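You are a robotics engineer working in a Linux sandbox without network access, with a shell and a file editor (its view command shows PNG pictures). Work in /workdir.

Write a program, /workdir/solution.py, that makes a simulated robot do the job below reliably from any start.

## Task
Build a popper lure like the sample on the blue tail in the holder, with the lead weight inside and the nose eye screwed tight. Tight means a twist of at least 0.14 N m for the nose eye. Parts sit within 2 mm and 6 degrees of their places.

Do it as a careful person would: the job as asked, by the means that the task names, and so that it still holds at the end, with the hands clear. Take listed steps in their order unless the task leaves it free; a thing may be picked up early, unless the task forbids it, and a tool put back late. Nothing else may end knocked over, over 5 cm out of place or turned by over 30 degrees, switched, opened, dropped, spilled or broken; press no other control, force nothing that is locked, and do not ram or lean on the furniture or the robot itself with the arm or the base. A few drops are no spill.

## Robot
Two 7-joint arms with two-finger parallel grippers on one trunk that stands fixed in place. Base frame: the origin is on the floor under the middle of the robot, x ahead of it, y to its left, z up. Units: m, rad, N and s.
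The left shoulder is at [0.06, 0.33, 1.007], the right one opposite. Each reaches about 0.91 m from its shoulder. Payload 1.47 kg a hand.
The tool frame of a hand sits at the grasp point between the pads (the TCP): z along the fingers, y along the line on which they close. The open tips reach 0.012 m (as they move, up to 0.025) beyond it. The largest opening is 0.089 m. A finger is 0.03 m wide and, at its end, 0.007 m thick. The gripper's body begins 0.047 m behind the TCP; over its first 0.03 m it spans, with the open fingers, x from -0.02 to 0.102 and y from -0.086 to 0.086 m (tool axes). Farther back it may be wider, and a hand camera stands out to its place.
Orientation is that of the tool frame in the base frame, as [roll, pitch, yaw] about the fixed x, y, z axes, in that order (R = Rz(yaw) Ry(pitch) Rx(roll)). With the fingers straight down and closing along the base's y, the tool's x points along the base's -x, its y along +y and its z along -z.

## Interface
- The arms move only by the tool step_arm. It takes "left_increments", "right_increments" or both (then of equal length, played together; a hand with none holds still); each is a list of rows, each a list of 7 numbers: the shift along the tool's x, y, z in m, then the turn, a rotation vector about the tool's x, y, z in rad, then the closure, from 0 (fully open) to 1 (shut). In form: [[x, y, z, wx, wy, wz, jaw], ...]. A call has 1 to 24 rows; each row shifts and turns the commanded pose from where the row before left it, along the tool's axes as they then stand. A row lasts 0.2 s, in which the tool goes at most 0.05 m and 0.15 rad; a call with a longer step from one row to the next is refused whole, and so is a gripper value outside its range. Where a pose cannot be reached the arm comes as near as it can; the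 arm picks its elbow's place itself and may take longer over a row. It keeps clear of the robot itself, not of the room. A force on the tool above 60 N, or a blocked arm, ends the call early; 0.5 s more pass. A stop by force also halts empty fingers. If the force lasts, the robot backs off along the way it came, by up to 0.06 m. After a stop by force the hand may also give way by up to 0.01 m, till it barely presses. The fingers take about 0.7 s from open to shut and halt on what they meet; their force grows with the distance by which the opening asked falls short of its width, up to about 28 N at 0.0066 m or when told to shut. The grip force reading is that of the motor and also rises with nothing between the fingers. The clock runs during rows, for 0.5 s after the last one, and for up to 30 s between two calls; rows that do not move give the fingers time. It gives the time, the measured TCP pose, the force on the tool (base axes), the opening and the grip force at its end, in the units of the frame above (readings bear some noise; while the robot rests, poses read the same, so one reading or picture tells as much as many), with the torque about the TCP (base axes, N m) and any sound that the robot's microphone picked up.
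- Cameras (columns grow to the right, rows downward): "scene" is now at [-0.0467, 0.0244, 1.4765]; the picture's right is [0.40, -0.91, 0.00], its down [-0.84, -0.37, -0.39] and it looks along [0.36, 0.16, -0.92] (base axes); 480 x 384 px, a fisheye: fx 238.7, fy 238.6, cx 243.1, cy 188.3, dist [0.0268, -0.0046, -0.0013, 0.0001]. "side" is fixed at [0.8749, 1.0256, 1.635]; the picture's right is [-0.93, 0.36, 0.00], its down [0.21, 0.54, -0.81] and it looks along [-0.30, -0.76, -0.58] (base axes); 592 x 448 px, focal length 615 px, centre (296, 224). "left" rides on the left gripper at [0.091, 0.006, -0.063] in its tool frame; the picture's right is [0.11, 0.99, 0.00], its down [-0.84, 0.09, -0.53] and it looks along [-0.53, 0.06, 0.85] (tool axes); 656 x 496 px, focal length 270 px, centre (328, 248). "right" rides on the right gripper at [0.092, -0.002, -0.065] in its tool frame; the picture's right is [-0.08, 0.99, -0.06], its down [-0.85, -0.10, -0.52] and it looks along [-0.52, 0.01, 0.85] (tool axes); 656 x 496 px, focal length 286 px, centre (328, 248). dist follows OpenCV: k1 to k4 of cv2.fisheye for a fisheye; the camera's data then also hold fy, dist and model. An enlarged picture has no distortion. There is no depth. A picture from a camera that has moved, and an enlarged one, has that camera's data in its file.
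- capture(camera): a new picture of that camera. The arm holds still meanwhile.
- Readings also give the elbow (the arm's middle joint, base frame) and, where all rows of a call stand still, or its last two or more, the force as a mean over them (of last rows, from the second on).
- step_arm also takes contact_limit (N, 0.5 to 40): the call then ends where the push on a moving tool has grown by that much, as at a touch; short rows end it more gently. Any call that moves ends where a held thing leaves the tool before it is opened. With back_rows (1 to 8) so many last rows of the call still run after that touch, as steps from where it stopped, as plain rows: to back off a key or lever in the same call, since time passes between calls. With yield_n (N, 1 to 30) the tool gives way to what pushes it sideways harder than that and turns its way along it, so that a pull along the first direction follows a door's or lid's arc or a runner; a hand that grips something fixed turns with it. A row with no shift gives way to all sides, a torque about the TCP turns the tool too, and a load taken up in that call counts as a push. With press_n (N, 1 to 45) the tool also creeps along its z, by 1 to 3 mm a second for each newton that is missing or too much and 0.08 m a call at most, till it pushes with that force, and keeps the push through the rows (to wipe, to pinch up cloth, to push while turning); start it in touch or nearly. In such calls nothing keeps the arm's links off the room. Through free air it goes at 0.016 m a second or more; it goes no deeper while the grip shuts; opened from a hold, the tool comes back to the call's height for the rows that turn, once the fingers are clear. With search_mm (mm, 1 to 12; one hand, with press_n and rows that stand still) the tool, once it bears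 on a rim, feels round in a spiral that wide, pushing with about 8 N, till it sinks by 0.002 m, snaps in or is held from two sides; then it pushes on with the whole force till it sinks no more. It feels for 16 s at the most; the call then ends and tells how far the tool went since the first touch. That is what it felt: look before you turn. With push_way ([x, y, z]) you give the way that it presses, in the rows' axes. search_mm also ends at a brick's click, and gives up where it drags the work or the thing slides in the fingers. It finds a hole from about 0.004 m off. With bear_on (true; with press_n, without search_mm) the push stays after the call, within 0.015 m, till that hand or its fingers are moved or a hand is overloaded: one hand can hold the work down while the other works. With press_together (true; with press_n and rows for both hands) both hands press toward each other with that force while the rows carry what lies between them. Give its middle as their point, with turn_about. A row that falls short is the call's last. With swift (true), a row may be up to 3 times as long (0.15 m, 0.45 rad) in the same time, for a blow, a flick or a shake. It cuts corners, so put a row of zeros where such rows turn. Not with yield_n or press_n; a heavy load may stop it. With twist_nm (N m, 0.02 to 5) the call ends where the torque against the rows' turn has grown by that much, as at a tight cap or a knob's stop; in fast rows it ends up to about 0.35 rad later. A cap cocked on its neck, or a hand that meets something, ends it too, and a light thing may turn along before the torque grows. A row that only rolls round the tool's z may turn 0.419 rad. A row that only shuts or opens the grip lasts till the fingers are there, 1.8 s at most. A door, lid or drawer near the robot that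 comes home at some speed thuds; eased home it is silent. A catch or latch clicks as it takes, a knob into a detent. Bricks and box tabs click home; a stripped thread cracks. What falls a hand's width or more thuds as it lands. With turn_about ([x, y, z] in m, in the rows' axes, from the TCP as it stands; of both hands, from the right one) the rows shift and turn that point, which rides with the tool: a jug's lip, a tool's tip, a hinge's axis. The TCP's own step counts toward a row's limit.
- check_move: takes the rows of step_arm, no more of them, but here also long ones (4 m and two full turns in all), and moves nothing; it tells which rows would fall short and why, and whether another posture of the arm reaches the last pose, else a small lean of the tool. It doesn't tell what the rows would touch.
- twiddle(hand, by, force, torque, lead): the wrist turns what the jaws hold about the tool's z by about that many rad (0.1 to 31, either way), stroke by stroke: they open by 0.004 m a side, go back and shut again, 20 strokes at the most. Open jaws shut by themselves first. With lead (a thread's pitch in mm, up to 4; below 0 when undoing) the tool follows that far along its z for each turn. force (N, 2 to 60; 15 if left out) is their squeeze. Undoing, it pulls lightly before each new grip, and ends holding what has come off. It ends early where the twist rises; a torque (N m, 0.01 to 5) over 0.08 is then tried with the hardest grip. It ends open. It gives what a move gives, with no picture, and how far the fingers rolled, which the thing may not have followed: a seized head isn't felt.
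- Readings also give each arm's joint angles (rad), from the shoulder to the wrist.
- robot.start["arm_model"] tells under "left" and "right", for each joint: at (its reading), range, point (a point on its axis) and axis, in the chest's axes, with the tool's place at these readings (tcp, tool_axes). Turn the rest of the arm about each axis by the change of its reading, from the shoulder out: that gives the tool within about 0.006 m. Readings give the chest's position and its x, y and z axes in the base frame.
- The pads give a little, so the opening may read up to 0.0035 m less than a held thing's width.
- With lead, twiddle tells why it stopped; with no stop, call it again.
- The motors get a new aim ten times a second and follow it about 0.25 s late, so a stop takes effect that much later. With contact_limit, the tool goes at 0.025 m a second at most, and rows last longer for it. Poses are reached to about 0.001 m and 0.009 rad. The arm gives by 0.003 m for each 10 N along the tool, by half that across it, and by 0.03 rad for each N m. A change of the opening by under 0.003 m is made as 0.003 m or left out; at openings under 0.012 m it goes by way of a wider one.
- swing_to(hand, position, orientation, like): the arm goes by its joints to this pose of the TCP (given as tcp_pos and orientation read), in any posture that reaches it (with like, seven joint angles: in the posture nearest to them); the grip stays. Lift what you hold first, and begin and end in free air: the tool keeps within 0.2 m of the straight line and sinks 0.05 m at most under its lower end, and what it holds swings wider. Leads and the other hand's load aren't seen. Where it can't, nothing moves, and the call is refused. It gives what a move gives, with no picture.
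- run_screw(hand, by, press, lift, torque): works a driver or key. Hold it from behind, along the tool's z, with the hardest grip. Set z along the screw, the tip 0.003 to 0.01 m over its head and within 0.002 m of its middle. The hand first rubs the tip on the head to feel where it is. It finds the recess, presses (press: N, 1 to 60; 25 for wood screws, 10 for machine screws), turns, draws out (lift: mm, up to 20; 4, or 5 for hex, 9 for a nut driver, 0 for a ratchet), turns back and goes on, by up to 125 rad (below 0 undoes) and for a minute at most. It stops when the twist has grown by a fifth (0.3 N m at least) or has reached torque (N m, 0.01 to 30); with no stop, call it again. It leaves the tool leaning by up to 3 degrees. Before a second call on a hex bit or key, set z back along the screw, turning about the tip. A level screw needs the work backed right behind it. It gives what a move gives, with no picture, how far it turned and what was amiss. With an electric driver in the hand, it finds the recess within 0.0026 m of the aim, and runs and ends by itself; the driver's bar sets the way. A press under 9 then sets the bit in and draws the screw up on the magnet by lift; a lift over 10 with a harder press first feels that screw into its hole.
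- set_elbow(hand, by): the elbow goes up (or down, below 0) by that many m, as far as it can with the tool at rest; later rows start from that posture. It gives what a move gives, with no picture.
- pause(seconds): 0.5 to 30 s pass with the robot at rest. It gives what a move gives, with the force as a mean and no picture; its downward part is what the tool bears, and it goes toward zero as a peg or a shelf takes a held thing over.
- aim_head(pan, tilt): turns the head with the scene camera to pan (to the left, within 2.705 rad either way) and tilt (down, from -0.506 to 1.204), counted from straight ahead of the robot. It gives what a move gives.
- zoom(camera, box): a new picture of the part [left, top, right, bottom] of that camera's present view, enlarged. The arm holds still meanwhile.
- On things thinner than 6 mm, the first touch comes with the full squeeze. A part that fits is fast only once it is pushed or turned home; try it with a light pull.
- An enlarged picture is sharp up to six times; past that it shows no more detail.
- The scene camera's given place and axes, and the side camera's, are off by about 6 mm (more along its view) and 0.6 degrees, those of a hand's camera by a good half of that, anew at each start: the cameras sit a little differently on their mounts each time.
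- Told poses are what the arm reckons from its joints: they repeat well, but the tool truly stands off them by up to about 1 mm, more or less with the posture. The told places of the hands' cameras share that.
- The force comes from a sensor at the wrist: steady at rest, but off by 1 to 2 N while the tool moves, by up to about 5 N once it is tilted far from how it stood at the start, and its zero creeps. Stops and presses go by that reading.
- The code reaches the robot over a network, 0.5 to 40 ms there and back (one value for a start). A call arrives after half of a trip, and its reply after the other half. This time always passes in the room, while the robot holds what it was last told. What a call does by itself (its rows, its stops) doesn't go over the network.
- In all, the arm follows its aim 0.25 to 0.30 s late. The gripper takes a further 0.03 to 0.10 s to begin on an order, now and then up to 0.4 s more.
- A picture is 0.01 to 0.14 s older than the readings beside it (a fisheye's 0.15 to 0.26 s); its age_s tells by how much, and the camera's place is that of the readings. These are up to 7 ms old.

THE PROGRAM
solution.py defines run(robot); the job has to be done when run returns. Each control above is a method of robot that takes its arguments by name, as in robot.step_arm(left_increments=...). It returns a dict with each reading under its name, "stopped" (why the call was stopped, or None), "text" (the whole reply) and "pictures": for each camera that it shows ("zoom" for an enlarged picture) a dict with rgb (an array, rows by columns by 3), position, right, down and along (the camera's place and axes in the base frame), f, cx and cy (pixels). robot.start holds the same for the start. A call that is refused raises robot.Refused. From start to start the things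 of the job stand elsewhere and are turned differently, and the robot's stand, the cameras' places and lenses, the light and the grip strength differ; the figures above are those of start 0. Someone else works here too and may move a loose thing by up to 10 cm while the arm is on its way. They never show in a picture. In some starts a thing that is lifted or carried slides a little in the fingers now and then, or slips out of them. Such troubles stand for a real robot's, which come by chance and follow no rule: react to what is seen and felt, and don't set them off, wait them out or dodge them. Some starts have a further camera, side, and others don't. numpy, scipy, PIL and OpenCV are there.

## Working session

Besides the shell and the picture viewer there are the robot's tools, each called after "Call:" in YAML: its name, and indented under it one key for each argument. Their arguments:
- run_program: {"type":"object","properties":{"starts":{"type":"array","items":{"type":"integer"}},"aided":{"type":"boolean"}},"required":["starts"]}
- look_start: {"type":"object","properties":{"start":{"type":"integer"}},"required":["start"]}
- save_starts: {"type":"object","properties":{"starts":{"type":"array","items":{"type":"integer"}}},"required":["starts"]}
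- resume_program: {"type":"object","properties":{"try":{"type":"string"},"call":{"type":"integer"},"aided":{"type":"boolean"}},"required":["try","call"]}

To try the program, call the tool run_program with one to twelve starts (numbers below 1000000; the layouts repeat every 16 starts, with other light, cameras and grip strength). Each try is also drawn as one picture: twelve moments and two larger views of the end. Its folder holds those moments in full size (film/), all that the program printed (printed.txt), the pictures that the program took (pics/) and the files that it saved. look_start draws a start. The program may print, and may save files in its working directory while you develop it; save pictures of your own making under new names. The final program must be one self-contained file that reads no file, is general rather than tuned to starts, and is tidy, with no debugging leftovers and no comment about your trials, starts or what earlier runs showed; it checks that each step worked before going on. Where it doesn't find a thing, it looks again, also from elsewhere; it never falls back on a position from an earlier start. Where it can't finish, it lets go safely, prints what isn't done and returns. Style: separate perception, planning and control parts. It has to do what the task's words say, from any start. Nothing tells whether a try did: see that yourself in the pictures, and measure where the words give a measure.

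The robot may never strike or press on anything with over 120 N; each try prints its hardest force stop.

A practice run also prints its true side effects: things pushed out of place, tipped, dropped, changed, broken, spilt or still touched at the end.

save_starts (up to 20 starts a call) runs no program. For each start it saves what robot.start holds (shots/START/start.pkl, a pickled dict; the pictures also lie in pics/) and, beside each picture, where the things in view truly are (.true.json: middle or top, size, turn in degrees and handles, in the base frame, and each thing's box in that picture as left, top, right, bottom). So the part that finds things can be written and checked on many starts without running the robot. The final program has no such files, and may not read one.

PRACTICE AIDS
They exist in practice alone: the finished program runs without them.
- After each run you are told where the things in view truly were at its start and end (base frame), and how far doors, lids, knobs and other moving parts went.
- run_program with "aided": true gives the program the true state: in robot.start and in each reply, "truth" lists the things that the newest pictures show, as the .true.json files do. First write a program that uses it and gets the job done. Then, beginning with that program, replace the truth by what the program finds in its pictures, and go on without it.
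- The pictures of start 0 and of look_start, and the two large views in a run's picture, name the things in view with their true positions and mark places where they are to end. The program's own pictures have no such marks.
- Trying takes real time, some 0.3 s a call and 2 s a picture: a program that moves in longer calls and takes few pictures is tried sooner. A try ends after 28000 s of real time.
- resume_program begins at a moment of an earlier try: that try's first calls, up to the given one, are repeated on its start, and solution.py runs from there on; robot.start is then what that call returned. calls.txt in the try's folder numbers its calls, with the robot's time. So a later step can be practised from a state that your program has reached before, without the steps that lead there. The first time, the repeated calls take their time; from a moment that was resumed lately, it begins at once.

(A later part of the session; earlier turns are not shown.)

```bash
cd /workdir && cat src/p1* src/p2*
```

```text
# =============================================================================
# Shapes of the things
# =============================================================================

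CLOUD_STEP = 4 * MM


def circle(radius, z, count):
    a = np.linspace(0, 2 * np.pi, count, endpoint=False)
    return np.c_[radius * np.cos(a), radius * np.sin(a), np.full(count, z)]


def box_corners(box):
    return np.stack(np.meshgrid(*box.T), axis=-1).reshape(-1, 3)


def box_cloud(box):
    ticks = [np.linspace(low, high, int((high - low) / (1.5 * CLOUD_STEP)) + 2) for low, high in box.T]
    points = np.stack(np.meshgrid(*ticks), axis=-1).reshape(-1, 3)
    return points[np.any((points == box[0]) | (points == box[1]), axis=1)]


class Lathe:
    """A solid of revolution, given by its section as (radius, height) corners in mm.

    `rims` lists the corners that show as circles, `flanks` the sides that show in silhouette.
    """

    CELL = 0.05 * MM

    def __init__(self, section, rims, flanks=(), place=Pose()):
        self.section = np.array(section, float) * MM
        self.rims, self.flanks, self.place = rims, flanks, place
        self.corner = np.array([0.0, self.section[:, 1].min() - MM])
        cells = np.round((self.section - self.corner) / self.CELL).astype(np.int32)
        solid = np.zeros(cells.max(0)[::-1] + 20, np.uint8)
        self.solid = cv2.erode(cv2.fillPoly(solid, [cells], 1), np.ones((5, 5))) > 0

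    def contains(self, points):
        local = self.place.inverse()(points)
        col = np.hypot(local[..., 0], local[..., 1]) / self.CELL
        row = (local[..., 2] - self.corner[1]) / self.CELL
        rows, cols = self.solid.shape
        return self.solid[np.clip(row, 0, rows - 1).astype(int), np.clip(col, 0, cols - 1).astype(int)]

    def cloud(self):
        """Points all over the surface."""
        for a, b in zip(self.section, np.roll(self.section, -1, 0)):
            for radius, z in np.linspace(a, b, int(np.linalg.norm(b - a) / CLOUD_STEP) + 1, endpoint=False):
                yield self.place(circle(radius, z, int(2 * np.pi * radius / CLOUD_STEP) // 4 * 4 + 4))

    def curves(self, eye):
        """Points and tangents of the curves that may show from `eye`."""
        eye = self.place.inverse()(eye)
        for radius, z in self.section[list(self.rims)]:
            points = circle(radius, z, int(24 + 2000 * radius))
            yield self.place(points), unit(np.cross(UP, points)) @ self.place.R.T
        for i in self.flanks:
            (r0, z0), (r1, z1) = self.section[i:i + 2]
            cosine = (r0 + (r1 - r0) / (z1 - z0) * (eye[2] - z0)) / (np.hypot(*eye[:2]) + 1e-9)
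            if abs(cosine) > 0.95:
                continue
            for a in heading(eye) + np.array([-1, 1]) * np.arccos(cosine):
                low = np.array([r0 * np.cos(a), r0 * np.sin(a), z0])
                run = np.array([r1 * np.cos(a), r1 * np.sin(a), z1]) - low
                count = int(np.linalg.norm(np.cross(run, unit(eye - low))) / (1.2 * MM))
                along = (np.arange(count)[:, None] + 0.5) / max(count, 1)
                yield self.place(low + along * run), np.tile(self.place.R @ unit(run), (count, 1))


class Shape:
    """A thing made of solids of revolution."""

    RAY = np.geomspace(0.3 * MM, 110 * MM, 36)[:, None]

    def __init__(self, *lathes):
        self.lathes = lathes
        self.cloud = np.concatenate([points for lathe in lathes for points in lathe.cloud()])

    def hides(self, points, eye):
        rays = points[:, None] + unit(eye - points)[:, None] * self.RAY
        return np.any([lathe.contains(rays).any(1) for lathe in self.lathes], axis=0)

    def outline(self, eye):
        """Points and tangents of the edges that show from `eye`, in the thing's frame."""
        curves = [curve for lathe in self.lathes for curve in lathe.curves(eye)]
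        points, tangents = (np.concatenate(column) for column in zip(*curves))
        seen = ~self.hides(points, eye)
        return points[seen], tangents[seen]


def ring(radius, tube, place):
    """A ring of ten-sided wire."""
    a = np.arange(10) * np.pi / 5
    return Lathe(np.c_[radius + tube * np.cos(a), tube * np.sin(a)], [1, 2, 3, 4, 6, 7, 8, 9], place=place)


def bead(radius, height):
    """A bevelled cylinder with a countersunk bore."""
    lower = [(2.5, 1.5), (4, 0), (radius - 1, 0), (radius, 1)]
    return Lathe(lower + [(r, height - z) for r, z in lower[::-1]], range(8), [3])


def painted_eye(side):
    place = Pose([0, side * 21 * MM, PAINTED_EYE_HEIGHT], rotation([-side * np.pi / 2, 0, 0]))
    return Lathe([(0, -1), (6, -1), (6, 0.5), (5, 1.3), (3, 1.3), (0, 1.3)], [2, 4], place=place)


def disc(radius, place=Pose()):
    return Lathe([(0, -1), (radius - 0.5, -1), (radius, 0), (0, 0)], [2], place=place)


@dataclass(frozen=True, eq=False)
class Part:
    """A loose part. Its frame has z along the wire, from the face that goes down."""

    name: str
    shape: Shape
    width: float            # between the fingers
    height: float
    seat: float             # height of its place over the top of the tail
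    let_go: float           # height at which it is let go on the wire
    tilts: tuple            # of its axis, in degrees, in each way that it can rest; the usual one first
    grip: float             # height of the point that is taken between the pads
    overlap: float          # how far below that point the pads may reach
    lean: float = 25        # the best lean of the tool, in degrees
    period: float = 0       # the turn about the wire after which it looks the same; 0 if it is round

    @property
    def middle(self):
        return self.height / 2 * UP

    @property
    def opening(self):
        return self.width + 12 * MM

    def resting(self, axes, spot):
        """Its pose when it lies on a spot of the table with these axes."""
        return Pose(spot - axes @ self.middle, axes).at_height(spot[2] - (self.shape.cloud @ axes[2]).min())


WIRE_LENGTH = 100 * MM
TAIL_HEIGHT = 73 * MM
SAMPLE_HEIGHT = 29.5 * MM
PAINTED_EYE_HEIGHT = 28 * MM
RING_THICKNESS = 4.4 * MM
THREAD_PITCH = 0.7 * MM
HOLDER_BOX = np.array([[-37, -25, -73], [37, 25, -37]]) * MM
SAMPLE_BOARD = np.array([[-41, -30, -80], [25, -24, 137]]) * MM

HOOK_RING = ring(4.05, 1.1, Pose([25.5 * MM, 0, 4 * MM]))
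BODY_BARREL = Lathe([(7.5, 0), (17.5, 0), (19.8, 22.5), (21, 45), (2.5, 45), (2.5, 10), (7.5, 10)],
                    [0, 1, 3, 4], [1, 2])
HEAD_CUP = Lathe([(2.5, 0), (21, 0), (21.5, 25), (22.5, 48), (20.5, 48), (15, 42), (9, 39), (2.5, 38)],
                 [0, 1, 3, 4, 7], [1, 2])
NOSE_NUT = Lathe([(0, 0), (2.3, 0), (6.2, 0), (7, 0.8), (5.5, 11), (2.5, 13), (0, 13)], [1, 2, 3, 4], [3])
NOSE_RING = ring(9, 2.2, Pose([0, 0, 21.8 * MM], rotation([np.pi / 2, 0, 0])))
TAIL_CONE = Lathe([(0, -37), (12.5, -37), (17.5, 0), (8.3, 0), (7.5, -1), (7.5, -11), (0, -11)], [2, 3])

WEIGHT = Part("lead weight", Shape(bead(7, 20)), 14 * MM, 20 * MM, seat=-11 * MM, let_go=-3 * MM,
              tilts=(0, 90), grip=16 * MM, overlap=8 * MM, lean=38)
BODY = Part("white body", Shape(BODY_BARREL), 42 * MM, 45 * MM, seat=0, let_go=2 * MM,
            tilts=(0, 87, 180), grip=45 * MM, overlap=15 * MM)
COLLAR = Part("hook collar", Shape(bead(21.2, 8), HOOK_RING), 42.4 * MM, 8 * MM, seat=45 * MM, let_go=49 * MM,
              tilts=(0,), grip=4.5 * MM, overlap=4.5 * MM, lean=15, period=2 * np.pi)
HEAD = Part("red head", Shape(HEAD_CUP), 45 * MM, 48 * MM, seat=53 * MM, let_go=55 * MM,
            tilts=(0, 88, 180), grip=48 * MM, overlap=17 * MM, period=np.pi)
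NOSE = Part("nose eye", Shape(NOSE_NUT, NOSE_RING), 22.4 * MM, 33 * MM, seat=91.5 * MM, let_go=95.5 * MM,
            tilts=(100, 0), grip=21.8 * MM, overlap=8 * MM, lean=0, period=np.pi)
PARTS = (WEIGHT, BODY, COLLAR, HEAD, NOSE)

TAIL = Shape(TAIL_CONE)
TAIL_RIM = Shape(disc(17.5))
TAIL_AND_SCREWS = Shape(TAIL_CONE, *[disc(3.5, Pose([x * MM, 0, -37.6 * MM])) for x in (-27, 27)])
WIRE = Shape(Lathe([(0, -100), (2, -100), (2, -12), (2, -2), (1, 0), (0, 0)], [3, 4], [2]))
WIRE_END = Shape(disc(1))
WEIGHT_TOP = Shape(Lathe([(2.5, 11), (7, 11), (7, 19), (6, 20), (4, 20), (2.5, 18.5)], [2, 3, 4], [1]))
NOSE_TOP = Shape(NOSE_RING)
COLLAR_DISC = Shape(bead(21.2, 8))
PAINTED_HEAD = Shape(HEAD_CUP, painted_eye(1), painted_eye(-1))
SAMPLE = Shape(Lathe([(0, -55), (7, -55), (13.5, -27), (17.5, 0), (19.8, 22.5), (21, 45), (21, 53), (22.5, 101),
                      (0, 101)], [1, 3, 5, 6, 7], [1, 2, 3, 4, 6]))
SAMPLE_CLOUD = np.concatenate([SAMPLE.cloud, box_cloud(SAMPLE_BOARD), NOSE.shape.cloud - 0.088 * UP,
                               *[part.shape.cloud + part.seat * UP for part in (COLLAR, NOSE)]])

FULL_OPENING = 0.089
CAMERA_PLACE = np.array([0.091, 0, -0.064])
PAD_HALF_WIDTH = 16 * MM
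PAD_CORNER = 4 * MM
PALM_BOXES = np.array([[[-26, -53, -90], [26, 53, -47]],
                       [[-38, -53, -280], [38, 53, -90]],
                       [[-56, -17, -127], [-30, 17, -78]],
                       [[66, -25, -107], [113, 25, -58]],
                       [[30, -12, -132], [80, 12, -85]]]) * MM


def fingertip(width):
    """How far the fingertips reach beyond the TCP at this opening."""
    return np.sqrt(0.0547 ** 2 - (0.035 - (FULL_OPENING - width) / 2) ** 2) - 0.030


def finger_boxes(width):
    """Boxes round the fingers, as pairs of corners in the tool's frame."""
    boxes = np.array([[[-16, 0, -40], [16, 7, 0]],
                      [[-9, 7, -45], [9, 14, -8]],
                      [[-14, 0, -58], [14, 28, -40]],
                      [[-14, 0, -100], [14, 53, -58]]]) * MM + [0, width / 2, fingertip(width)]
    boxes[..., 1] = np.minimum(boxes[..., 1], 0.087)
    return np.sort(np.r_[boxes, boxes * [1, -1, 1]], axis=1)


# =============================================================================
# Perception
# =============================================================================

class View:
    """A pinhole picture with its camera's pose. `mount` corrects the pose that the robot tells."""

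    def __init__(self, picture, mount=Pose()):
        axes = np.array([picture["right"], picture["down"], picture["along"]]).T
        self.told = Pose(picture["position"], Rotation.from_matrix(axes).as_matrix())
        self.camera = self.told * mount
        self.f = picture["f"]
        self.centre = np.array([picture["cx"], picture["cy"]]) - 0.5
        self.rgb = picture["rgb"]
        self.size = np.array(self.rgb.shape[1::-1])
        self.smooth = cv2.GaussianBlur(self.rgb.astype(np.float32), (0, 0), 1.0)
        self.clear = np.ones(self.rgb.shape[:2], np.uint8)
        self.fields = {}

    def project(self, points):
        local = (np.asarray(points) - self.camera.p) @ self.camera.R
        return self.centre + self.f * local[..., :2] / np.maximum(local[..., 2:], 1e-3)

    def ray(self, pixel):
        return self.camera.R @ np.append((pixel - self.centre) / self.f, 1.0)

    def on_plane(self, pixel, point, normal=UP):
        ray = self.ray(pixel)
        return self.camera.p + ray * ((point - self.camera.p) @ normal) / (ray @ normal)

    def pixels_per_metre(self, point):
        return self.f / max((point - self.camera.p) @ self.camera.axis, 1e-3)

    def without(self, clouds):
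        """The same view, blind to the things that these points outline."""
        view = copy(self)
        view.clear = self.clear.copy()
        for cloud in clouds:
            hull = cv2.convexHull(np.clip(self.project(cloud), -2e4, 2e4).astype(np.int32))
            cv2.fillConvexPoly(view.clear, hull, 0)
        return view

    def shows(self, pixels):
        inside = np.all((pixels > 2) & (pixels < self.size - 3), axis=-1)
        index = np.clip(pixels, 0, self.size - 1).astype(int)
        return inside & (self.clear[index[..., 1], index[..., 0]] > 0)

    def colours(self, pixels):
        grid = np.asarray(pixels, np.float32)
        return cv2.remap(self.smooth, grid, None, cv2.INTER_LINEAR, borderMode=cv2.BORDER_REPLICATE)

    def edge_field(self, step):
        """Edge directions as vectors at twice their angle, one for each step x step pixels."""
        if step not in self.fields:
            fine = max(step // 2, 1)
            image = self.smooth if step == 1 else cv2.GaussianBlur(self.smooth, (0, 0), 0.5 * fine)
            gradient = (cv2.Sobel(image, -1, 1, 0) + 1j * cv2.Sobel(image, -1, 0, 1)) / 8
            tensor = (gradient ** 2).mean(2)
            floor = (1.5 + 0.025 * image.mean(2)) ** 2 / fine
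            field = tensor / (np.abs(tensor) + floor)
            self.fields[step] = cv2.GaussianBlur(np.dstack([field.real, field.imag]), (0, 0), 0.5 * step)
        return self.fields[step][::step, ::step] * self.clear[::step, ::step, None]

    def outline(self, shape, pose):
        """The thing's edge points in its own frame, their pixels and their normals in the picture."""
        points, tangents = shape.outline(pose.inverse()(self.camera.p))
        pixels = self.project(pose(points))
        along = unit(self.project(pose(points + 1e-5 * tangents)) - pixels)
        return points, pixels, along[:, ::-1] * [1, -1]


def slide_outline(view, shape, pose, reach, grain, normal=UP):
    """Slides the thing in a plane by up to `reach` to where its outline lies best on edges.

    Returns the score and the pose.
    """
    scale = view.pixels_per_metre(pose.p)
    step = max(int(round(grain * scale)), 1)
    span = int(reach * scale / step) + 1
    points, pixels, normals = view.outline(shape, pose)
    near = np.all(np.abs(pixels - view.size / 2) < view.size / 2 + span * step, axis=1)
    if not near.any():
        return 0.0, pose
    cells = np.round(pixels[near] / step).astype(int)
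    corner, size = cells.min(0), np.ptp(cells, axis=0) + 1
    x, y = normals[near].T
    template = np.zeros((size[1], size[0], 2), np.float32)
    np.add.at(template, tuple((cells - corner).T[::-1]), np.c_[x * x - y * y, 2 * x * y])
    window = cv2.warpAffine(view.edge_field(step), np.c_[np.eye(2), span - corner], tuple(size + 2 * span))
    _, score, _, best = cv2.minMaxLoc(cv2.matchTemplate(window, template, cv2.TM_CCORR))
    middle = pose(points.mean(0))
    found = view.on_plane(view.project(middle) + step * (np.array(best) - span), middle, normal)
    return score / len(points), pose.shifted(found - middle)


def nearest_edges(view, pixels, normals, reach):
    """Offsets along the normals to the nearest clear edge, and which points have one."""
    offsets = np.arange(-int(reach) - 3, int(reach) + 4)
    grid = pixels[:, None] + normals[:, None] * offsets[:, None]
    along = (normals[:, ::-1] * [1, -1])[:, None]
    colours = np.mean([view.colours(grid + k * along) for k in (-2, 0, 2)], axis=0)
    slope = np.linalg.norm(colours[:, 2:] - colours[:, :-2], axis=2) / 2
    left, middle, right = slope[:, :-2], slope[:, 1:-1], slope[:, 2:]
    peak = (middle > left) & (middle >= right) & (middle > 2.5)
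    merit = np.where(peak, np.sqrt(middle) * np.exp(-(offsets[2:-2] / reach) ** 2), 0)
    best = np.arange(len(pixels)), merit.argmax(1)
    bend = np.minimum(left[best] - 2 * middle[best] + right[best], -1e-6)
    found = offsets[2:-2][best[1]] + np.clip(0.5 * (left[best] - right[best]) / bend, -1, 1)
    return found, peak[best]


def fit_outline(view, shape, pose, shift, turn=0, pivot=(0, 0, 0), reach=1.2 * MM):
    """Settles the outline on the picture's edges.

    `shift` and `turn` tell by base axis how far the pose may plausibly be off, about the thing's point `pivot`.
    Returns the share of the outline that lies on edges, and the pose.
    """
    about = pose(pivot)
    scale = view.pixels_per_metre(about)

    def placed(x):
        return pose.turned(x[3:] * turn, about).shifted(x[:3] * shift)

    x = np.zeros(6)
    for shrink in (1, 1, 0.7, 0.5, 0.35, 0.25, 0.2, 0.2):
        points, pixels, normals = view.outline(shape, placed(x))
        seen = view.shows(pixels)
        if seen.sum() < max(12, 0.4 * len(seen)):
            return 0.0, pose
        points, pixels, normals = points[seen], pixels[seen], normals[seen]
        window = np.clip(shrink * reach * scale, 2.5, 30)
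        offsets, found = nearest_edges(view, pixels, normals, window)
        moved = [view.project(placed(x + 1e-3 * e)(points)) - pixels for e in np.eye(6)]
        jacobian = np.sum(np.array(moved) * normals, axis=2).T / 1e-3
        spread = 0.3 * window
        weights = found / (1 + (offsets / spread) ** 2) ** 2 / (2 * spread) ** 2
        x += np.linalg.solve(np.eye(6) + (jacobian.T * weights) @ jacobian, jacobian.T @ (weights * offsets) - x)
    return np.mean(found & (np.abs(offsets) < 1.3)), placed(x)
```

```bash
cd /workdir && cat src/p3* src/p4*
```

```text
SURE_MATCH, GOOD_MATCH, FAIR_MATCH = 0.6, 0.46, 0.35


def best(finds):
    """The (score, pose) pair with the highest score."""
    return max(finds, key=lambda find: find[0])


def distinct(finds, count):
    """The best poses that lie apart from each other."""
    kept = []
    for _, pose in sorted(finds, key=lambda find: -find[0]):
        if all(np.linalg.norm((pose.p - other.p)[:2]) > 30 * MM for other in kept):
            kept.append(pose)
    return kept[:count]


def cell_middles(view, height, cols, rows):
    """Where the middles of a grid over the picture lie at a height, and how far each cell reaches."""
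    for cell in product(range(cols), range(rows)):
        spot = view.on_plane((np.array(cell) + 0.5) * view.size / [cols, rows], height * UP)
        yield spot, 0.55 * max(view.size / [cols, rows]) / view.pixels_per_metre(spot)


def red_and_blue(view, points):
    """The shares of the points that look red and that look blue."""
    red, green, blue = view.colours(view.project(points)[None])[0].T
    return np.mean(red > 2 * np.maximum(green, blue)), np.mean(blue > 1.12 * red + 5)


def tail_guesses(view):
    """Places where the top of the tail may be, at any height of a work bench."""
    finds = [slide_outline(view, TAIL, Pose(spot), reach, 1.2 * MM)
             for height in np.arange(0.80, 0.95, 0.015) for spot, reach in cell_middles(view, height, 3, 2)]
    return distinct([(score * (1 + red_and_blue(view, pose(TAIL.cloud))[1]), pose) for score, pose in finds], 4)


def confirm_tail(view, guess):
    """The pose of the top of the tail, if the close view shows it there."""
    sight = unit(guess.p - view.camera.p)
    _, pose = best(slide_outline(view, TAIL, guess.shifted(depth * sight), 5 * MM, 0.5 * MM)
                   for depth in np.arange(-72, 73, 6) * MM)
    support, pose = fit_outline(view, TAIL, pose, 10 * MM)
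    return pose if support > 0.7 and red_and_blue(view, pose(TAIL.cloud))[1] > 0.1 else None


def sight_wire(top_view, tip_view, tail):
    """Both ends of the wire, each as a view and the place where it shows them, or None."""
    _, top = slide_outline(top_view, TAIL, tail, 18 * MM, 0.7 * MM)
    top_support, top = fit_outline(top_view, TAIL_RIM, top, 10 * MM, reach=1.5 * MM)
    _, tip = slide_outline(tip_view, WIRE_END, top.shifted(WIRE_LENGTH * UP), 3 * MM, 0.08 * MM)
    tip_support, tip = fit_outline(tip_view, WIRE_END, tip, 10 * MM * LEVEL, reach=0.3 * MM)
    return [(top_view, top.p), (tip_view, tip.p)] if min(top_support, tip_support) > 0.5 else None


def solve_mount(sightings, tail):
    """How the camera truly sits on the hand, and where the wire's tip is for that arm."""
    def misfit(x):
        mount, errors = Pose(x[:3], rotation(x[3:6])), [x[:3] / (4 * MM), x[3:6] / 0.006]
        for sighting in sightings:
            for (view, end), point, depth_weight in zip(sighting, (x[6:9], x[9:12]), (1 / (0.3 * MM), 0)):
                seen, due = view.camera.inverse()(end), (view.told * mount).inverse()(point)
                errors += [(seen[:2] * due[2] / seen[2] - due[:2]) / (0.1 * MM),
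                           [(seen[2] * (1 + x[12]) - due[2]) * depth_weight]]
        return np.concatenate(errors + [[x[12] / 0.005]])

    start = np.r_[np.zeros(6), tail.p, tail.p + WIRE_LENGTH * UP, 0]
    rough = least_squares(misfit, start, loss="soft_l1", f_scale=2, x_scale=1e-3).x
    x = least_squares(misfit, rough, loss="cauchy", f_scale=2, x_scale=1e-3).x
    return Pose(x[:3], rotation(x[3:6])), x[9:12]


def find_turn(view, shape, pose, period, reach, pivot=(0, 0, 0)):
    """Finds a thing near a place, whatever its turn about the vertical."""
    return best(slide_outline(view, shape, pose.turned(angle * UP, pose(pivot)), reach, 0.6 * MM)
                for angle in np.arange(-period / 2, period / 2 + DEG, 5 * DEG))


def holder_yaw(sightings):
    """The heading of the line through the holder's two screws."""
    yaws = []
    for (view, top), _ in sightings:
        _, pose = find_turn(view, TAIL_AND_SCREWS, Pose(top), np.pi, 3 * MM)
        yaws.append(fit_outline(view, TAIL_AND_SCREWS, pose, 2 * MM, 0.1 * UP, reach=2 * MM)[1].yaw)
    return min(yaws, key=lambda yaw: np.abs(wrap(np.array(yaws) - yaw, np.pi)).sum())


def find_sample(view, tail):
    spot = tail.p + (SAMPLE_HEIGHT - TAIL_HEIGHT) * UP
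    _, pose = best(slide_outline(view, SAMPLE, Pose(spot, tilted(yaw, np.pi / 2)), 0.2, 2.5 * MM)
                   for yaw in np.arange(0, 360, 4) * DEG)
    support, pose = fit_outline(view, SAMPLE, pose, 4 * MM, 0.05 * UP, reach=5 * MM)
    return pose if support > 0.7 else None


def part_guesses(views, part, tilt, table):
    """Poses in which the part may be resting on the table with this tilt."""
    shape = COLLAR_DISC if part is COLLAR else part.shape
    yaws, grid = ([0], (4, 3)) if tilt % 180 == 0 and part is not NOSE else (range(0, 360, 15), (2, 2))
    finds = []
    for view in views:
        for spot, reach in cell_middles(view, table, *grid):
            _, pose = best(slide_outline(view, shape, part.resting(tilted(yaw * DEG, tilt * DEG), spot), reach, MM)
                           for yaw in yaws)
            score, pose = find_turn(view, shape, pose, 10 * DEG * (len(yaws) > 1), 5 * MM, part.middle)
            if has_colour(view, part, pose):
                finds.append((score, pose))
    return distinct(finds, 3)


def has_colour(view, part, pose):
    red, blue = red_and_blue(view, pose(part.shape.cloud))
    return red > 0.3 if part is HEAD else red < 0.3


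def settle(view, shape, pose, shift, turn, pivot):
    """Fits the outline, and rates the match by both the nearness and the direction of the edges."""
    support, pose = fit_outline(view, shape, pose, shift, turn, pivot)
    return (support + slide_outline(view, shape, pose, 0, 0.4 * MM)[0]) / 2, pose


def find_resting(view, part, guess, reach, turn=20 * DEG):
    """How well a part shows that rests near the guess, and its pose."""
    turn *= part in (COLLAR, NOSE) or not stands(guess)
    pivot = part.grip * UP if part is NOSE else part.middle
    _, pose = find_turn(view, part.shape, guess, turn, reach, pivot)
    _, pose = slide_outline(view, part.shape, pose, MM, 0.3 * MM)
    match, pose = settle(view, part.shape, pose, [3 * MM, 3 * MM, MM], 0.1 * UP * (turn > 0), pivot)
    return match * (abs(pose.p[2] - guess.p[2]) < 5 * MM), pose.at_height(guess.p[2])


def identify(view, part, middle, table):
    """How well a part shows whose middle seems to be at a point, whichever way it rests, and its pose."""
    finds = []
    for tilt in part.tilts:
        guess = part.resting(tilted(0, tilt * DEG), table * UP)
        guess = guess.shifted(view.on_plane(view.project(middle), guess(part.middle)) * LEVEL)
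        match, pose = find_resting(view, part, guess, 14 * MM, 2 * np.pi)
        finds.append((0.9 * match if finds else match, pose))
    return best(finds)


def find_held(view, part, expected, hinge):
    """How well a part shows between the pads, and its pose. It may have slid, or tipped about the `hinge`."""
    pivot = part.grip * UP
    unmoved = settle(view, part.shape, expected, 2 * MM, 0.03, pivot)
    sight = unit(expected(pivot) - view.camera.p)
    tipped = [expected.turned(angle * hinge, expected(pivot)) for angle in np.arange(-30, 31, 5) * DEG]
    _, pose = best(slide_outline(view, part.shape, pose.shifted(depth * sight), 10 * MM, 0.5 * MM, sight)
                   for pose in tipped for depth in np.arange(-6, 11, 2) * MM)
    match, pose = settle(view, part.shape, pose, 2 * MM, 0.05, pivot)
    return best([unmoved, (0.9 * match, pose)])


def find_tip(view, tip):
    """How well the wire's tip shows near its expected place, and where."""
    _, pose = slide_outline(view, WIRE_END, Pose(tip), 2.5 * MM, 0.08 * MM)
    support, pose = fit_outline(view, WIRE_END, pose, MM * LEVEL, reach=0.3 * MM)
    return support, pose.p


def turn_to_painted_eye(view, pose):
    """The head's pose with the turn that its painted eye shows. With none in front, they face sideways."""
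    band = circle(22 * MM, PAINTED_EYE_HEIGHT, 180)
    outward, facing = unit(band * LEVEL), unit((view.camera.p - pose.p) * LEVEL)
    red, green, blue = view.colours(view.project(pose.p + band)[None])[0].T
    yellow = (green - blue > 0.3 * red + 5) & (outward @ facing > 0.4)
    if yellow.sum() < 4:
        return Pose(pose.p).spun(heading(facing))
    pose = Pose(pose.p).spun(heading(outward[yellow].mean(0)) - np.pi / 2)
    _, pose = best(slide_outline(view, PAINTED_HEAD, pose.spun(angle), 0, 0.3 * MM)
                   for angle in np.arange(-16, 17, 2) * DEG)
    return fit_outline(view, PAINTED_HEAD, pose, MM, 0.05 * UP)[1]


def find_threaded(view, part, place):
    """How well a part shows on the wire, in its place or a little higher, and its pose."""
    facing = unit((view.camera.p - place.p) * LEVEL)
    shape = {WEIGHT: WEIGHT_TOP, NOSE: NOSE_TOP}.get(part, part.shape)
    turns = np.arange(0, part.period, 5 * DEG) if part in (COLLAR, NOSE) else [0]
    _, pose = best(slide_outline(view, shape, place.spun(angle).shifted(rise * UP), 3 * MM, 0.4 * MM, facing)
                   for angle in turns for rise in np.arange(0, 11, 5) * MM)
    match, pose = settle(view, shape, pose, [0.7 * MM, 0.7 * MM, 2 * MM], [0.01, 0.01, 0.1], part.middle)
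    return match * (pose.p[2] > place.p[2] - 3 * MM), turn_to_painted_eye(view, pose) if part is HEAD else pose


class Bench:
    """What is known of the things on the bench."""

    def __init__(self, tail):
        self.tail = tail
        self.sample = None
        self.loose = {}
        self.threaded = []
        self.bare_spots = []

    @property
    def tip(self):
        return self.tail.p + WIRE_LENGTH * UP

    @property
    def table(self):
        return self.tail.p[2] - TAIL_HEIGHT

    def place(self, part):
        return self.tail.shifted(part.seat * UP)

    def on_table(self, point):
        return np.append(point[:2], self.table)

    def resting(self, part, pose):
        return part.resting(pose.R, self.on_table(pose(part.middle)))

    def missing(self):
        """The parts whose places are not known, the easiest to see first."""
        return [part for part in (HEAD, BODY, COLLAR, WEIGHT, NOSE) if part not in [*self.loose, *self.threaded]]

    def note_tip(self, tip):
        self.tail = self.tail.shifted(tip - self.tip)

    def note_loose(self, part, pose):
        self.loose[part] = pose
        self.bare_spots.append(pose(part.middle))

    def note_sample(self, sample):
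        """The first sight of the sample also settles which end of the holder the hook ring is to face."""
        if sample and not self.sample and not self.threaded and sample.axis @ self.tail.R[:, 0] < 0:
            self.tail = self.tail.spun(np.pi)
        self.sample = sample or self.sample

    def clouds(self, but=None):
        """Points over the surface of each known thing."""
        things = {**self.loose, **{part: self.place(part) for part in self.threaded}}
        clouds = [pose(part.shape.cloud) for part, pose in things.items() if part is not but]
        clouds += [self.tail(box_cloud(HOLDER_BOX)), self.tail(TAIL.cloud), self.tip + WIRE.cloud]
        return clouds + ([self.sample(SAMPLE_CLOUD)] if self.sample else [])


# =============================================================================
# Planning
# =============================================================================

class Kinematics:
    """The postures of one arm, with the elbow up and tucked in."""

    ELBOW_ROOM = {1: 0.12, -1: 0.012}   # behind and beside the left shoulder, and the right one, which is by a shelf
    HAND_LENGTH, WRIST_OFFSET = 0.247, 0.076
    EASY_REACH, MOST_REACH = 0.43, 0.632
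    WRIST_ACROSS = 0.15
    LEAST_AGILITY = 0.042
    LEAST_WRIST_BEND = 0.3

    def __init__(self, model, chest):
        self.at = np.array(model["at"])
        self.low, self.high = np.array(model["range"]).T
        self.points = chest(model["point"])
        self.axes = unit(np.array(model["axis"])) @ chest.R.T
        self.tool = chest * Pose(model["tcp"], Rotation.from_matrix(np.array(model["tool_axes"]).T).as_matrix())
        self.shoulder = self.points[0]
        self.outward = np.sign(self.shoulder[1])

    def forward(self, joints):
        """The tool's pose, and a point and the direction of each joint's axis."""
        R, p = np.eye(3), np.zeros(3)
        points, axes = np.empty((7, 3)), np.empty((7, 3))
        for i, turn in enumerate(self.axes * (joints - self.at)[:, None]):
            points[i], axes[i] = R @ self.points[i] + p, R @ self.axes[i]
            R = R @ rotation(turn)
            p = points[i] - R @ self.points[i]
        return Pose(p, R) * self.tool, points, axes

    def bearing(self, point):
        return heading(point - self.shoulder)

    def twist(self, tool):
        """The tool's turn about the vertical, from where its camera is on the side away from the shoulder."""
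        return wrap(azimuth_of(tool) - self.bearing(tool.p))

    def sweep(self, start, goal, step):
        """Poses that lead to a goal, with the wrist turning the way round that its joints allow."""
        ends = [np.r_[tool.p, self.bearing(tool.p) + self.twist(tool), lean_of(tool)] for tool in (start, goal)]
        change = ends[1] - ends[0]
        count = int(max(np.linalg.norm(change[:3]), 0.3 * np.linalg.norm(change[3:])) / step) + 2
        return [Pose(x[:3], tool_axes(*x[3:])) for x in np.linspace(*ends, count)[1:-1]] + [goal]

    def to_wrist(self, pose):
        return pose.p - self.HAND_LENGTH * pose.axis - self.shoulder

    def spare_reach(self, pose):
        """Roughly how much farther the wrist could be from the shoulder."""
        x, y, along = self.to_wrist(pose) @ pose.R
        return self.MOST_REACH - np.hypot(along, np.hypot(x, y) - self.WRIST_OFFSET)

    def eased(self, pose):
        """The pose, shifted level till the wrist is neither too near the shoulder nor too far from it."""
        out = self.to_wrist(pose) * LEVEL
        near, far = self.EASY_REACH - np.linalg.norm(out), 1.2 * (0.015 - self.spare_reach(pose))
        return pose.shifted((max(near, 0) - max(far, 0)) * unit(out))

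    def follow(self, pose, joints, free=np.ones(7)):
        """The posture for a pose that grows out of `joints`, or None."""
        joints = np.array(joints, float)
        for _ in range(40):
            tool, points, axes = self.forward(joints)
            error = np.r_[pose.p - tool.p, 0.3 * cv2.Rodrigues(pose.R @ tool.R.T)[0].ravel()]
            if np.linalg.norm(error) < 2e-4:
                return joints
            jacobian = np.c_[np.cross(axes, tool.p - points), 0.3 * axes].T * free
            step = jacobian.T @ np.linalg.solve(jacobian @ jacobian.T + 1e-4 * np.eye(6), error)
            joints += step * min(1, 0.4 / np.abs(step).max())
        return None

    def is_easy(self, joints, floor=lambda points: 0):
        """Whether a posture is off stops and singularities, with the elbow in and the forearm over the `floor`."""
        if joints is None or np.any((joints < self.low + 0.2) | (joints > self.high - 0.2)):
            return False
        tool, points, axes = self.forward(joints)
        agility = np.linalg.svd(np.c_[np.cross(axes, tool.p - points), 0.3 * axes], compute_uv=False)[-1]
        elbow, wrist = points[3], points[5:]
        forearm = np.r_[np.linspace(elbow, wrist[0], 8), wrist[1:]]
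        return (agility > self.LEAST_AGILITY and joints[5] > self.LEAST_WRIST_BEND
                and max((elbow - self.shoulder) * [-1, self.outward, 0]) < self.ELBOW_ROOM[self.outward]
                and min(wrist[:, 1] * self.outward) > -self.WRIST_ACROSS and np.all(forearm[:, 2] > floor(forearm)))

    def posture(self, pose):
        """An easy posture for a pose, or None."""
        if self.spare_reach(pose) < 0:
            return None
        for swivel in (0.0, 0.35, -0.35):
            seed = np.array([self.axes[0, 2] * self.bearing(pose.p - 0.2 * pose.axis), 0.2, swivel, 1.5, 0, 1.0, 0])
            seed[6] = heading(self.forward(seed)[0].R.T @ pose.R[:, 0]) * self.axes[0, 2]
            joints = self.follow(pose, seed, np.array([1, 1, 0, 1, 1, 1, 1]))
            if joints is not None and self.is_easy(wrap(joints)):
                return wrap(joints)
        return None

    def can_follow(self, path, floor):
        """Whether the arm can take up the first pose and go straight on through the others."""
        joints = self.posture(path[0])
        for pose in along_path(path, 0.05, 0.25):
            if not self.is_easy(joints, floor):
                return False
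            joints = self.follow(pose, joints)
        return self.is_easy(joints, floor)


def along_path(path, shift, turn, about=(0, 0, 0)):
    """Steps no longer than `shift` and `turn`, in which the tool's point `about` goes straight from pose to pose."""
    steps = []
    for start, goal in zip(path, path[1:]):
        swing, run = rotation_vector(goal.R @ start.R.T), goal(about) - start(about)
        count = np.ceil(max(np.linalg.norm(goal.p - start.p) / shift, np.linalg.norm(swing) / turn) - 0.01)
        steps += [start.turned(k / count * swing, start(about)).shifted(k / count * run) for k in np.arange(count) + 1]
    return steps


def tool_axes(azimuth, lean):
    """Fingers down, then swung by `lean` toward `azimuth`, which is also the camera's side."""
    return rotation(azimuth * UP) @ rotation([0, -lean, 0]) @ np.diag([1.0, -1.0, -1.0])
```

```bash
cd /workdir && cat src/p6* devhook.py tmp/ed.py; cat t5.py; cat mock.py
```

```text
# =============================================================================
# Control
# =============================================================================

OUT_OF_REACH = "out of reach"


class Setback(Exception):
    """A step did not work."""


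class Link:
    """The robot and its latest readings."""

    def __init__(self, robot):
        self.robot = robot
        self.readings = dict(robot.start)
        self.last_control = None

    def call(self, control, **arguments):
        try:
            reply = getattr(self.robot, control)(**arguments)
        except self.robot.Refused as refusal:
            raise Setback(f"{control} was refused: {refusal}") from refusal
        self.readings.update(reply)
        self.last_control = control
        return reply


class Hand:
    """One arm with its gripper and camera."""

    ROW_TIME = 0.2
    MOST_ROWS = 24

    def __init__(self, link, side):
        self.link, self.side = link, side
        start = link.readings
        chest = Pose(start["chest position"], np.array(start["chest axes"]).T)
        self.arm = Kinematics(start["arm_model"][side], chest)
        self.opening = FULL_OPENING
        self.mount = Pose()
        self.wire_tip = None    # as this arm reckons it
        self.first_view = View(start["pictures"][side])
        self.first_pose = self.aim = self.pose

    def reading(self, name):
        return np.array(self.link.readings[f"{self.side}_{name}"])

    @property
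    def pose(self):
        return Pose(self.reading("tcp_pos"), Rotation.from_euler("xyz", self.reading("orientation")).as_matrix())

    @property
    def width(self):
        return float(self.reading("gripper_width"))

    def play(self, poses, **stops):
        """Goes through the poses, one a row. Returns why it ended early, or None."""
        rows = []
        for pose in poses:
            step = self.aim.inverse() * pose
            row = np.r_[step.p, rotation_vector(step.R), 1 - self.opening / FULL_OPENING].round(4)
            self.aim = self.aim * Pose(row[:3], rotation(row[3:6]))
            rows.append(row.tolist())
        reply = self.link.call("step_arm", **{f"{self.side}_increments": rows}, **stops)
        stopped = reply["stopped"] or (OUT_OF_REACH if OUT_OF_REACH in reply["text"] else None)
        if stopped or "press_n" in stops:
            self.aim = self.pose
        return stopped

    def move(self, *goals, speed=0.2, spin=0.7, about=(0, 0, 0), **stops):
        """Takes the tool's point `about` straight from goal to goal. Returns why it ended early, or None."""
        poses = along_path([self.aim, *goals], speed * self.ROW_TIME, spin * self.ROW_TIME, about)
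        for first in range(0, len(poses), self.MOST_ROWS):
            stopped = self.play(poses[first:first + self.MOST_ROWS], **stops)
            if stopped:
                return stopped
        return None

    def check_arrival(self, goal, stopped):
        miss = goal.inverse() * self.pose
        if np.linalg.norm(miss.p) > 5 * MM or np.linalg.norm(rotation_vector(miss.R)) > 5 * DEG:
            raise Setback(f"the {self.side} hand did not get to its place ({stopped})")

    def go(self, *goals, **manner):
        """Moves where nothing should be in the way."""
        self.check_arrival(goals[-1], self.move(*goals, **manner))

    def turn(self, angle, axis):
        """Turns the tool about the vertical through a point."""
        self.go(self.aim.turned(angle * UP, axis), about=self.aim.inverse()(axis), spin=0.5)

    def lower(self, goal, force, speed=0.025):
        """Moves down till the goal or a touch. Returns by how much it fell short."""
        stopped = self.move(goal, speed=speed, contact_limit=force)
        return self.pose.p[2] - goal.p[2] if stopped else 0.0

    def swing(self, goal):
        """Takes up the planned posture for a pose, unless the arm has it already."""
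        joints = self.arm.posture(goal)
        if joints is None or np.abs(joints - self.reading("joint angles")).max() < 0.2:
            return
        try:
            reply = self.link.call("swing_to", hand=self.side, position=goal.p.tolist(), like=joints.tolist(),
                                   orientation=Rotation.from_matrix(goal.R).as_euler("xyz").tolist())
        except Setback:
            return      # nothing has moved
        self.aim = self.pose if reply["stopped"] else goal
        self.check_arrival(goal, reply["stopped"])

    def cross(self, goal):
        """Goes to a pose through free air, and there tucks the elbow in again."""
        stopped = self.move(*map(self.arm.eased, self.arm.sweep(self.aim, goal, 0.04)[:-1]), goal)
        if stopped in (None, OUT_OF_REACH):
            self.swing(goal)
        self.check_arrival(goal, stopped)

    def set_opening(self, opening):
        self.opening = float(np.clip(opening, 0, FULL_OPENING))
        self.play([self.aim] * 2)

    def holds(self, part):
        return 0.8 * part.width < self.width < part.width + 3 * MM

    def twist(self, axis):
        """The torque on the tool about the vertical through a point."""
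        return (self.reading("ft_torque") + np.cross(self.pose.p - axis, self.reading("contact_force")))[2]

    def steady(self):
        if self.link.last_control in ("step_arm", "swing_to"):
            self.link.call("pause", seconds=0.5)

    def as_view(self, picture):
        return View(picture, self.mount).without(self.pose(box_corners(box)) for box in finger_boxes(self.width))

    def look(self):
        self.steady()
        return self.as_view(self.link.call("capture", camera=self.side)["pictures"][self.side])

    def look_at(self, point, size):
        """An enlarged picture that shows `size` metres round the point."""
        self.steady()
        lens, point = self.first_view, (self.first_pose * self.pose.inverse())(point)
        point = (lens.told * (lens.told * self.mount).inverse())(point)
        half = np.clip(size * lens.pixels_per_metre(point) / lens.size[1], 1 / 6, 1) * lens.size / 2
        middle = np.clip(lens.project(point), half, lens.size - half)
        box = np.r_[middle - half, middle + half].astype(int).tolist()
        return self.as_view(self.link.call("zoom", camera=self.side, box=box)["pictures"]["zoom"])




# ---- dev ----
import pickle, time, traceback
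np.set_printoptions(precision=2, suppress=True, linewidth=220)
_LOG = open('log.txt', 'a')
_N = [0]
def log(*a):
    print(*a, file=_LOG, flush=True)
_call = Link.call
def _logged(self, control, **kw):
    _N[0] += 1
    try:
        r = _call(self, control, **kw)
    except Setback as e:
        log(_N[0], 'REFUSED', e); raise
    if control in ('zoom', 'capture'):
        log(_N[0], control, kw); return r
    side = kw.get('hand') or ('left' if 'left_increments' in kw else 'right' if 'right_increments' in kw else None)
    if side is None:
        log(_N[0], control, 'F', r['left_contact_force'], r['right_contact_force']); return r
    rows = kw.get(side + '_increments')
    d = '' if rows is None else '%d rows %s' % (len(rows), np.round(np.sum(rows, 0)[:6] * 1e3, 1))
    log(_N[0], 't%.1f' % r['time'], control[:5], side[0], d, {k: v for k, v in kw.items() if not isinstance(v, (list, str))} or '',
        '-> p', np.round(np.array(r[side + '_tcp_pos']) * 1e3, 1), 'F', r[side + '_contact_force'], 'T', r[side + '_ft_torque'],
        'w%.1f' % (r[side + '_gripper_width'] * 1e3), 'g', r[side + '_grasp_force'], (r['stopped'] or '')[:90],
        {k: v for k, v in r.items() if k not in _KEYS and 'joints allow' not in k and 'stopped in' not in k} or '')
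    j = np.array(r[side + '_joint angles'])
    log('   J', j, 'E', np.round(np.array(r[side + '_elbow']) * 1e3), ('like %s off %.2f' % (np.array(kw['like']), np.abs(j - kw['like']).max())) if 'like' in kw else '')
    return r
_KEYS = set(['stopped', 'text', 'time', 'chest position', 'chest axes', 'head pan, tilt', 'pictures', 'truth'] + [s + '_' + k for s in ('left', 'right') for k in ('tcp_pos', 'orientation', 'contact_force', 'ft_torque', 'gripper_width', 'grasp_force', 'joint angles', 'elbow', 'mean force')])
Link.call = _logged
_as_view = Hand.as_view
def _kept(self, picture):
    v = _as_view(self, picture); v.n = _N[0]
    pic = dict(picture); pic['rgb'] = cv2.imencode('.png', pic['rgb'])[1]
    with open('views.pkl', 'ab') as f:
        pickle.dump((_N[0], self.side, pic, self.mount.__dict__, self.pose.__dict__, self.width), f)
    return v
Hand.as_view = _kept

def _fmt(x):
    if isinstance(x, Pose): return 'P(%s yaw%.1f tilt%.1f)' % (np.round(x.p * 1e3, 1), x.yaw / DEG, angle_between(x.axis, UP) / DEG)
    if isinstance(x, Part): return x.name
    if isinstance(x, View): return 'v%s' % getattr(x, 'n', '')
    if isinstance(x, Kinematics): return 'LR'[int(x.outward < 0)]
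    if isinstance(x, Transfer): return 'T(%s %s -> %s wire=%s)' % (_fmt(x.arm), _fmt(x.source * x.grip), _fmt(x.goal * x.grip), x.to_wire)
    if isinstance(x, (list, tuple)): return '[' + ', '.join(map(_fmt, x[:4])) + ']'
    if isinstance(x, np.ndarray): return str(np.round(x * 1e3, 1))
    if isinstance(x, (float, np.floating)): return '%.3f' % x
    return '' if isinstance(x, (Job, Planner, Hand)) else str(x)
def _traced(f, name, args=True):
    def g(*a, **k):
        t = time.process_time(); r = f(*a, **k)
        log('#', _N[0], name, *(map(_fmt, a) if args else ()), '=>', _fmt(r), '%.1fs' % (time.process_time() - t))
        if a and isinstance(a[0], View):
            with open('fits.pkl', 'ab') as h: pickle.dump((name, [_plain(x) for x in a]), h)
        return r
    return g
def _plain(x):
    return ('view', x.n) if isinstance(x, View) else ('pose', x.__dict__) if isinstance(x, Pose) else ('part', PARTS.index(x)) if isinstance(x, Part) else ('', x)
for _n in 'confirm_tail sight_wire find_sample identify find_resting find_held find_tip find_threaded'.split():
    globals()[_n] = _traced(globals()[_n], _n)
for _n in 'solve_mount holder_yaw'.split():
    globals()[_n] = _traced(globals()[_n], _n, False)
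Planner.transfer = _traced(Planner.transfer, 'transfer'); Job.release_ring = _traced(Job.release_ring, 'STROKE', False); Hand.lower = _traced(Hand.lower, 'lower', False)
_print = print
def print(*a, **k):
    _print(*a, **k)
    if 'file' not in k: log('# PRINT', _N[0], *a)
_JOBS, _init = [], Job.__init__
def _noted(self, robot):
    _init(self, robot); _JOBS.append(self)
Job.__init__ = _noted
_run = run
def run(robot):
    t = time.time()
    try: _run(robot)
    except Exception:
        log(traceback.format_exc()); print('EXCEPTION', traceback.format_exc()[-600:])
    try:
        job = _JOBS[-1]
        if job.bench: job.travel(next(job.planner.side_viewpoints()), FULL_OPENING); job.hand.look()
    except Exception: log(traceback.format_exc())
    robot.aim_head(pan=0.0, tilt=0.75)
    log('# real time %.0f s' % (time.time() - t))
def sub(f, a, b):
    s=open(f).read(); assert s.count(a)==1, (f,a,s.count(a)); open(f,'w').write(s.replace(a,b))
def between(f, a, b, new):
    s=open(f).read(); i=s.index(a); j=s.index(b,i) if b else len(s); open(f,'w').write(s[:i]+new+s[j:])
G,SH,V,SC,K,P,C,J=['/workdir/src/'+n+'.py' for n in 'p0_geometry p1_shapes p2_vision p3_scene p4_kinematics p5_planner p6_control p7_job'.split()]
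"""Monte Carlo: dropped parts -> is there a plan?  t5.py N seed"""
from t1 import *
from scipy.spatial import cKDTree
def case(k):
    rng=np.random.default_rng(k);s=ST[rng.integers(16)];b,P=world(s);part=PARTS[k%5]
    for p in PARTS[:k%5]: del b.loose[p];b.threaded.append(p)
    tree=cKDTree(np.concatenate(b.clouds(but=part))[:,:2]);tree3=cKDTree(np.concatenate(b.clouds(but=part)))
    src=b.loose[part].p
    while True:
        spot=b.on_table(src+rng.uniform(0,.9)*(b.tail.p-src)+rng.normal(0,.02,3));tilt=rng.choice(part.tilts,p={1:[1],2:[.35,.65] if part is WEIGHT else [.95,.05],3:[.45,.5,.05]}[len(part.tilts)])
        pose=part.resting(tilted(rng.uniform(0,6.28),tilt*DEG),spot)
        if tree.query(pose(part.shape.cloud)[:,:2])[0].min()>.0025:break
    if not stands(pose) and part is not NOSE:
        d=pose.R[:,0]*np.sign(pose.R[:,0]@(b.tail.p-src)+.03)
        for _ in range(rng.integers(100)):
            if tree3.query(pose(part.shape.cloud))[0].min()<.002 or pose.p[0]<b.tail.p[0]-.14:break
            pose=pose.shifted(d*MM)
    b.loose[part]=pose
    names=[p.name for p in b.loose if p is not part]+['stack']*len(b.threaded)+['holder','tail','wire','sample']
    near=min((cKDTree(c).query(pose(part.shape.cloud))[0].min(),n) for c,n in zip(b.clouds(but=part),names))
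    return s,b,P,part,'%d lay%d %s tilt%d rel %s yaw %d near %s %.0f'%(k,s%16,part.name,tilt,np.round((pose(part.middle)-b.tail.p)[:2]*1e3),pose.yaw/DEG,near[1],near[0]*1e3)
if __name__=='__main__':
  ks=range(int(sys.argv[1]),int(sys.argv[2])) if len(sys.argv)==3 else map(int,sys.argv[1:]);n=bad=0
  for k in ks:
    s,b,P,part,txt=case(k);t0=time.time();r=''
    for _ in range(6):
        t=P.transfer(part)
        if not t:
            u=P.push(part)
            if not u:break
            r+=' push';b.loose[part]=b.loose[part].shifted(unit(u[2].p-u[1].p)*.045);continue
        if t.to_wire:break
        r+=' relay '+t.part.name;b.note_loose(t.part,t.goal)
    n+=1;ok=t and t.to_wire;bad+=not ok
    if not ok or time.time()-t0>15 or r.count('push')>1 or len(sys.argv)>3:print(txt,r,'OK' if ok else 'NONE','%.0fs'%(time.time()-t0),flush=True)
  print(bad,'of',n)
from t1 import *
import t1,dv
G=dv.__dict__
class Fake:
    class Refused(Exception):pass
    def __init__(s,n):
        s.start=pickle.load(open(f'shots/{n}/start.pkl','rb'));s.r=dict(s.start);s.b,_=world(n);s.P=dict(s.b.loose);s.held=None;s.t=0;s.n=0;s.turn=0
        s.pose={h:Pose(s.r[h+'_tcp_pos'],Rotation.from_euler('xyz',s.r[h+'_orientation']).as_matrix()) for h in('left','right')}
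        s.K={h:Kinematics(s.start['arm_model'][h],Pose(s.r['chest position'],np.array(s.r['chest axes']).T)) for h in s.pose};s.out=(0,0);s.near=(9,0)
    def body(s,h):
        tool,pts,ax=s.K[h].forward(np.array(s.r[h+'_joint angles']))
        c=np.r_[np.linspace(pts[3],pts[4],6),np.linspace(pts[4],tool([0,0,-.247]),2),np.linspace(tool([0,0,-.247]),tool([0,0,-.07]),4),tool([[0,.04,-.03],[0,-.04,-.03],[.07,0,-.08]])]
        return c,pts[3,1]-.11*abs(ax[3,1])
    def joints(s,h,j):
        assert j is not None,'IK'
        s.r[h+'_joint angles']=j;(a,y),(b,_)=s.body('right'),s.body('left')
        if s.n>3:s.out=min(s.out,(round(float(y),3),s.n));s.near=min(s.near,(round(float(np.linalg.norm(a[:,None]-b,axis=2).min()-.12),3),s.n,h))
    def reply(s,**k):
        s.n+=1
        for h,p in s.pose.items(): s.r[h+'_tcp_pos']=p.p;s.r[h+'_orientation']=Rotation.from_matrix(p.R).as_euler('xyz');s.r[h+'_ft_torque']=[0,0,max(0,s.turn/DEG-2200)*.004*bool(s.held)]
        return {**s.r,'stopped':None,'text':'',**k}
    def set(s,h,p):
        s.pose[h]=p
        if s.held:
            q=p*s.held[1]
            if s.held[0] is NOSE and stands(q) and q.p[2]<s.b.tip[2]: s.turn-=wrap(q.yaw-s.P[NOSE].yaw);q=q.at_height(s.b.tip[2]-.0045-min(s.turn/6.28*.0007,.004))
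            s.P[s.held[0]]=q
    def swing_to(s,hand,position,orientation,like): s.t+=3;[s.joints(hand,j) for j in np.linspace(s.r[hand+'_joint angles'],like,8)];s.set(hand,Pose(position,Rotation.from_euler('xyz',orientation).as_matrix()));return s.reply()
    def pause(s,seconds):s.t+=seconds;return s.reply()
    def step_arm(s,**k):
        h='left' if 'left_increments' in k else 'right';rows=k[h+'_increments'];assert 0<len(rows)<=24;s.t+=.5;f=3 if k.get('swift') else 1
        for r in rows:
            assert np.linalg.norm(r[:3])<=.05*f and np.linalg.norm(r[3:6])<=.15*f,r
            s.t+=.2;s.set(h,s.pose[h]*Pose(r[:3],rotation(r[3:6])));w=.089*(1-r[6]);s.joints(h,s.K[h].follow(s.pose[h],s.r[h+'_joint angles']))
            if r[6]==1 and not s.held:
                p=min(s.P,key=lambda p:np.linalg.norm(s.P[p](p.grip*UP)-s.pose[h]([0,0,.016])));s.held=p,s.pose[h].inverse()*s.P[p];s.t+=1
            if r[6]<1 and s.held:
                p=s.held[0];s.held=None;s.t+=1
                if np.linalg.norm((s.P[p].p-s.b.tip)[:2])<.005 and p is not NOSE:s.P[p]=s.P[p].at_height(s.b.place(p).p[2])
            s.r[h+'_gripper_width']=s.held[0].width if s.held else w
            if 'twist_nm' in k and s.turn/DEG>2240:return s.reply(stopped='twist')
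        return s.reply()
    def capture(s,camera):return s.reply(pictures=s.start['pictures'])
    def zoom(s,camera,box):return s.reply(pictures={'zoom':s.start['pictures'][camera]})
for n in map(int,sys.argv[1:] or ST):
    F=Fake(n)
    G.update(tail_guesses=lambda v:[F.b.tail],confirm_tail=lambda v,g:Pose(g.p),sight_wire=lambda *a:1,solve_mount=lambda *a:(Pose(),F.b.tip),holder_yaw=lambda s:F.b.tail.yaw,find_sample=lambda *a:F.b.sample,
      part_guesses=lambda v,p,*a:[F.P[p]],find_tip=lambda v,t:(1,t),**{k:(lambda v,p,*a:(1,F.P[p])) for k in('identify','find_resting','find_held','find_threaded')})
    t=time.time();run(F);print(n,F.n,'calls %.0f s; cpu %.0f'%(F.t,time.time()-t),F.out,F.near,[round(float(wrap(F.P[p].yaw-F.b.tail.yaw)/DEG),1) for p in(COLLAR,HEAD)])
```

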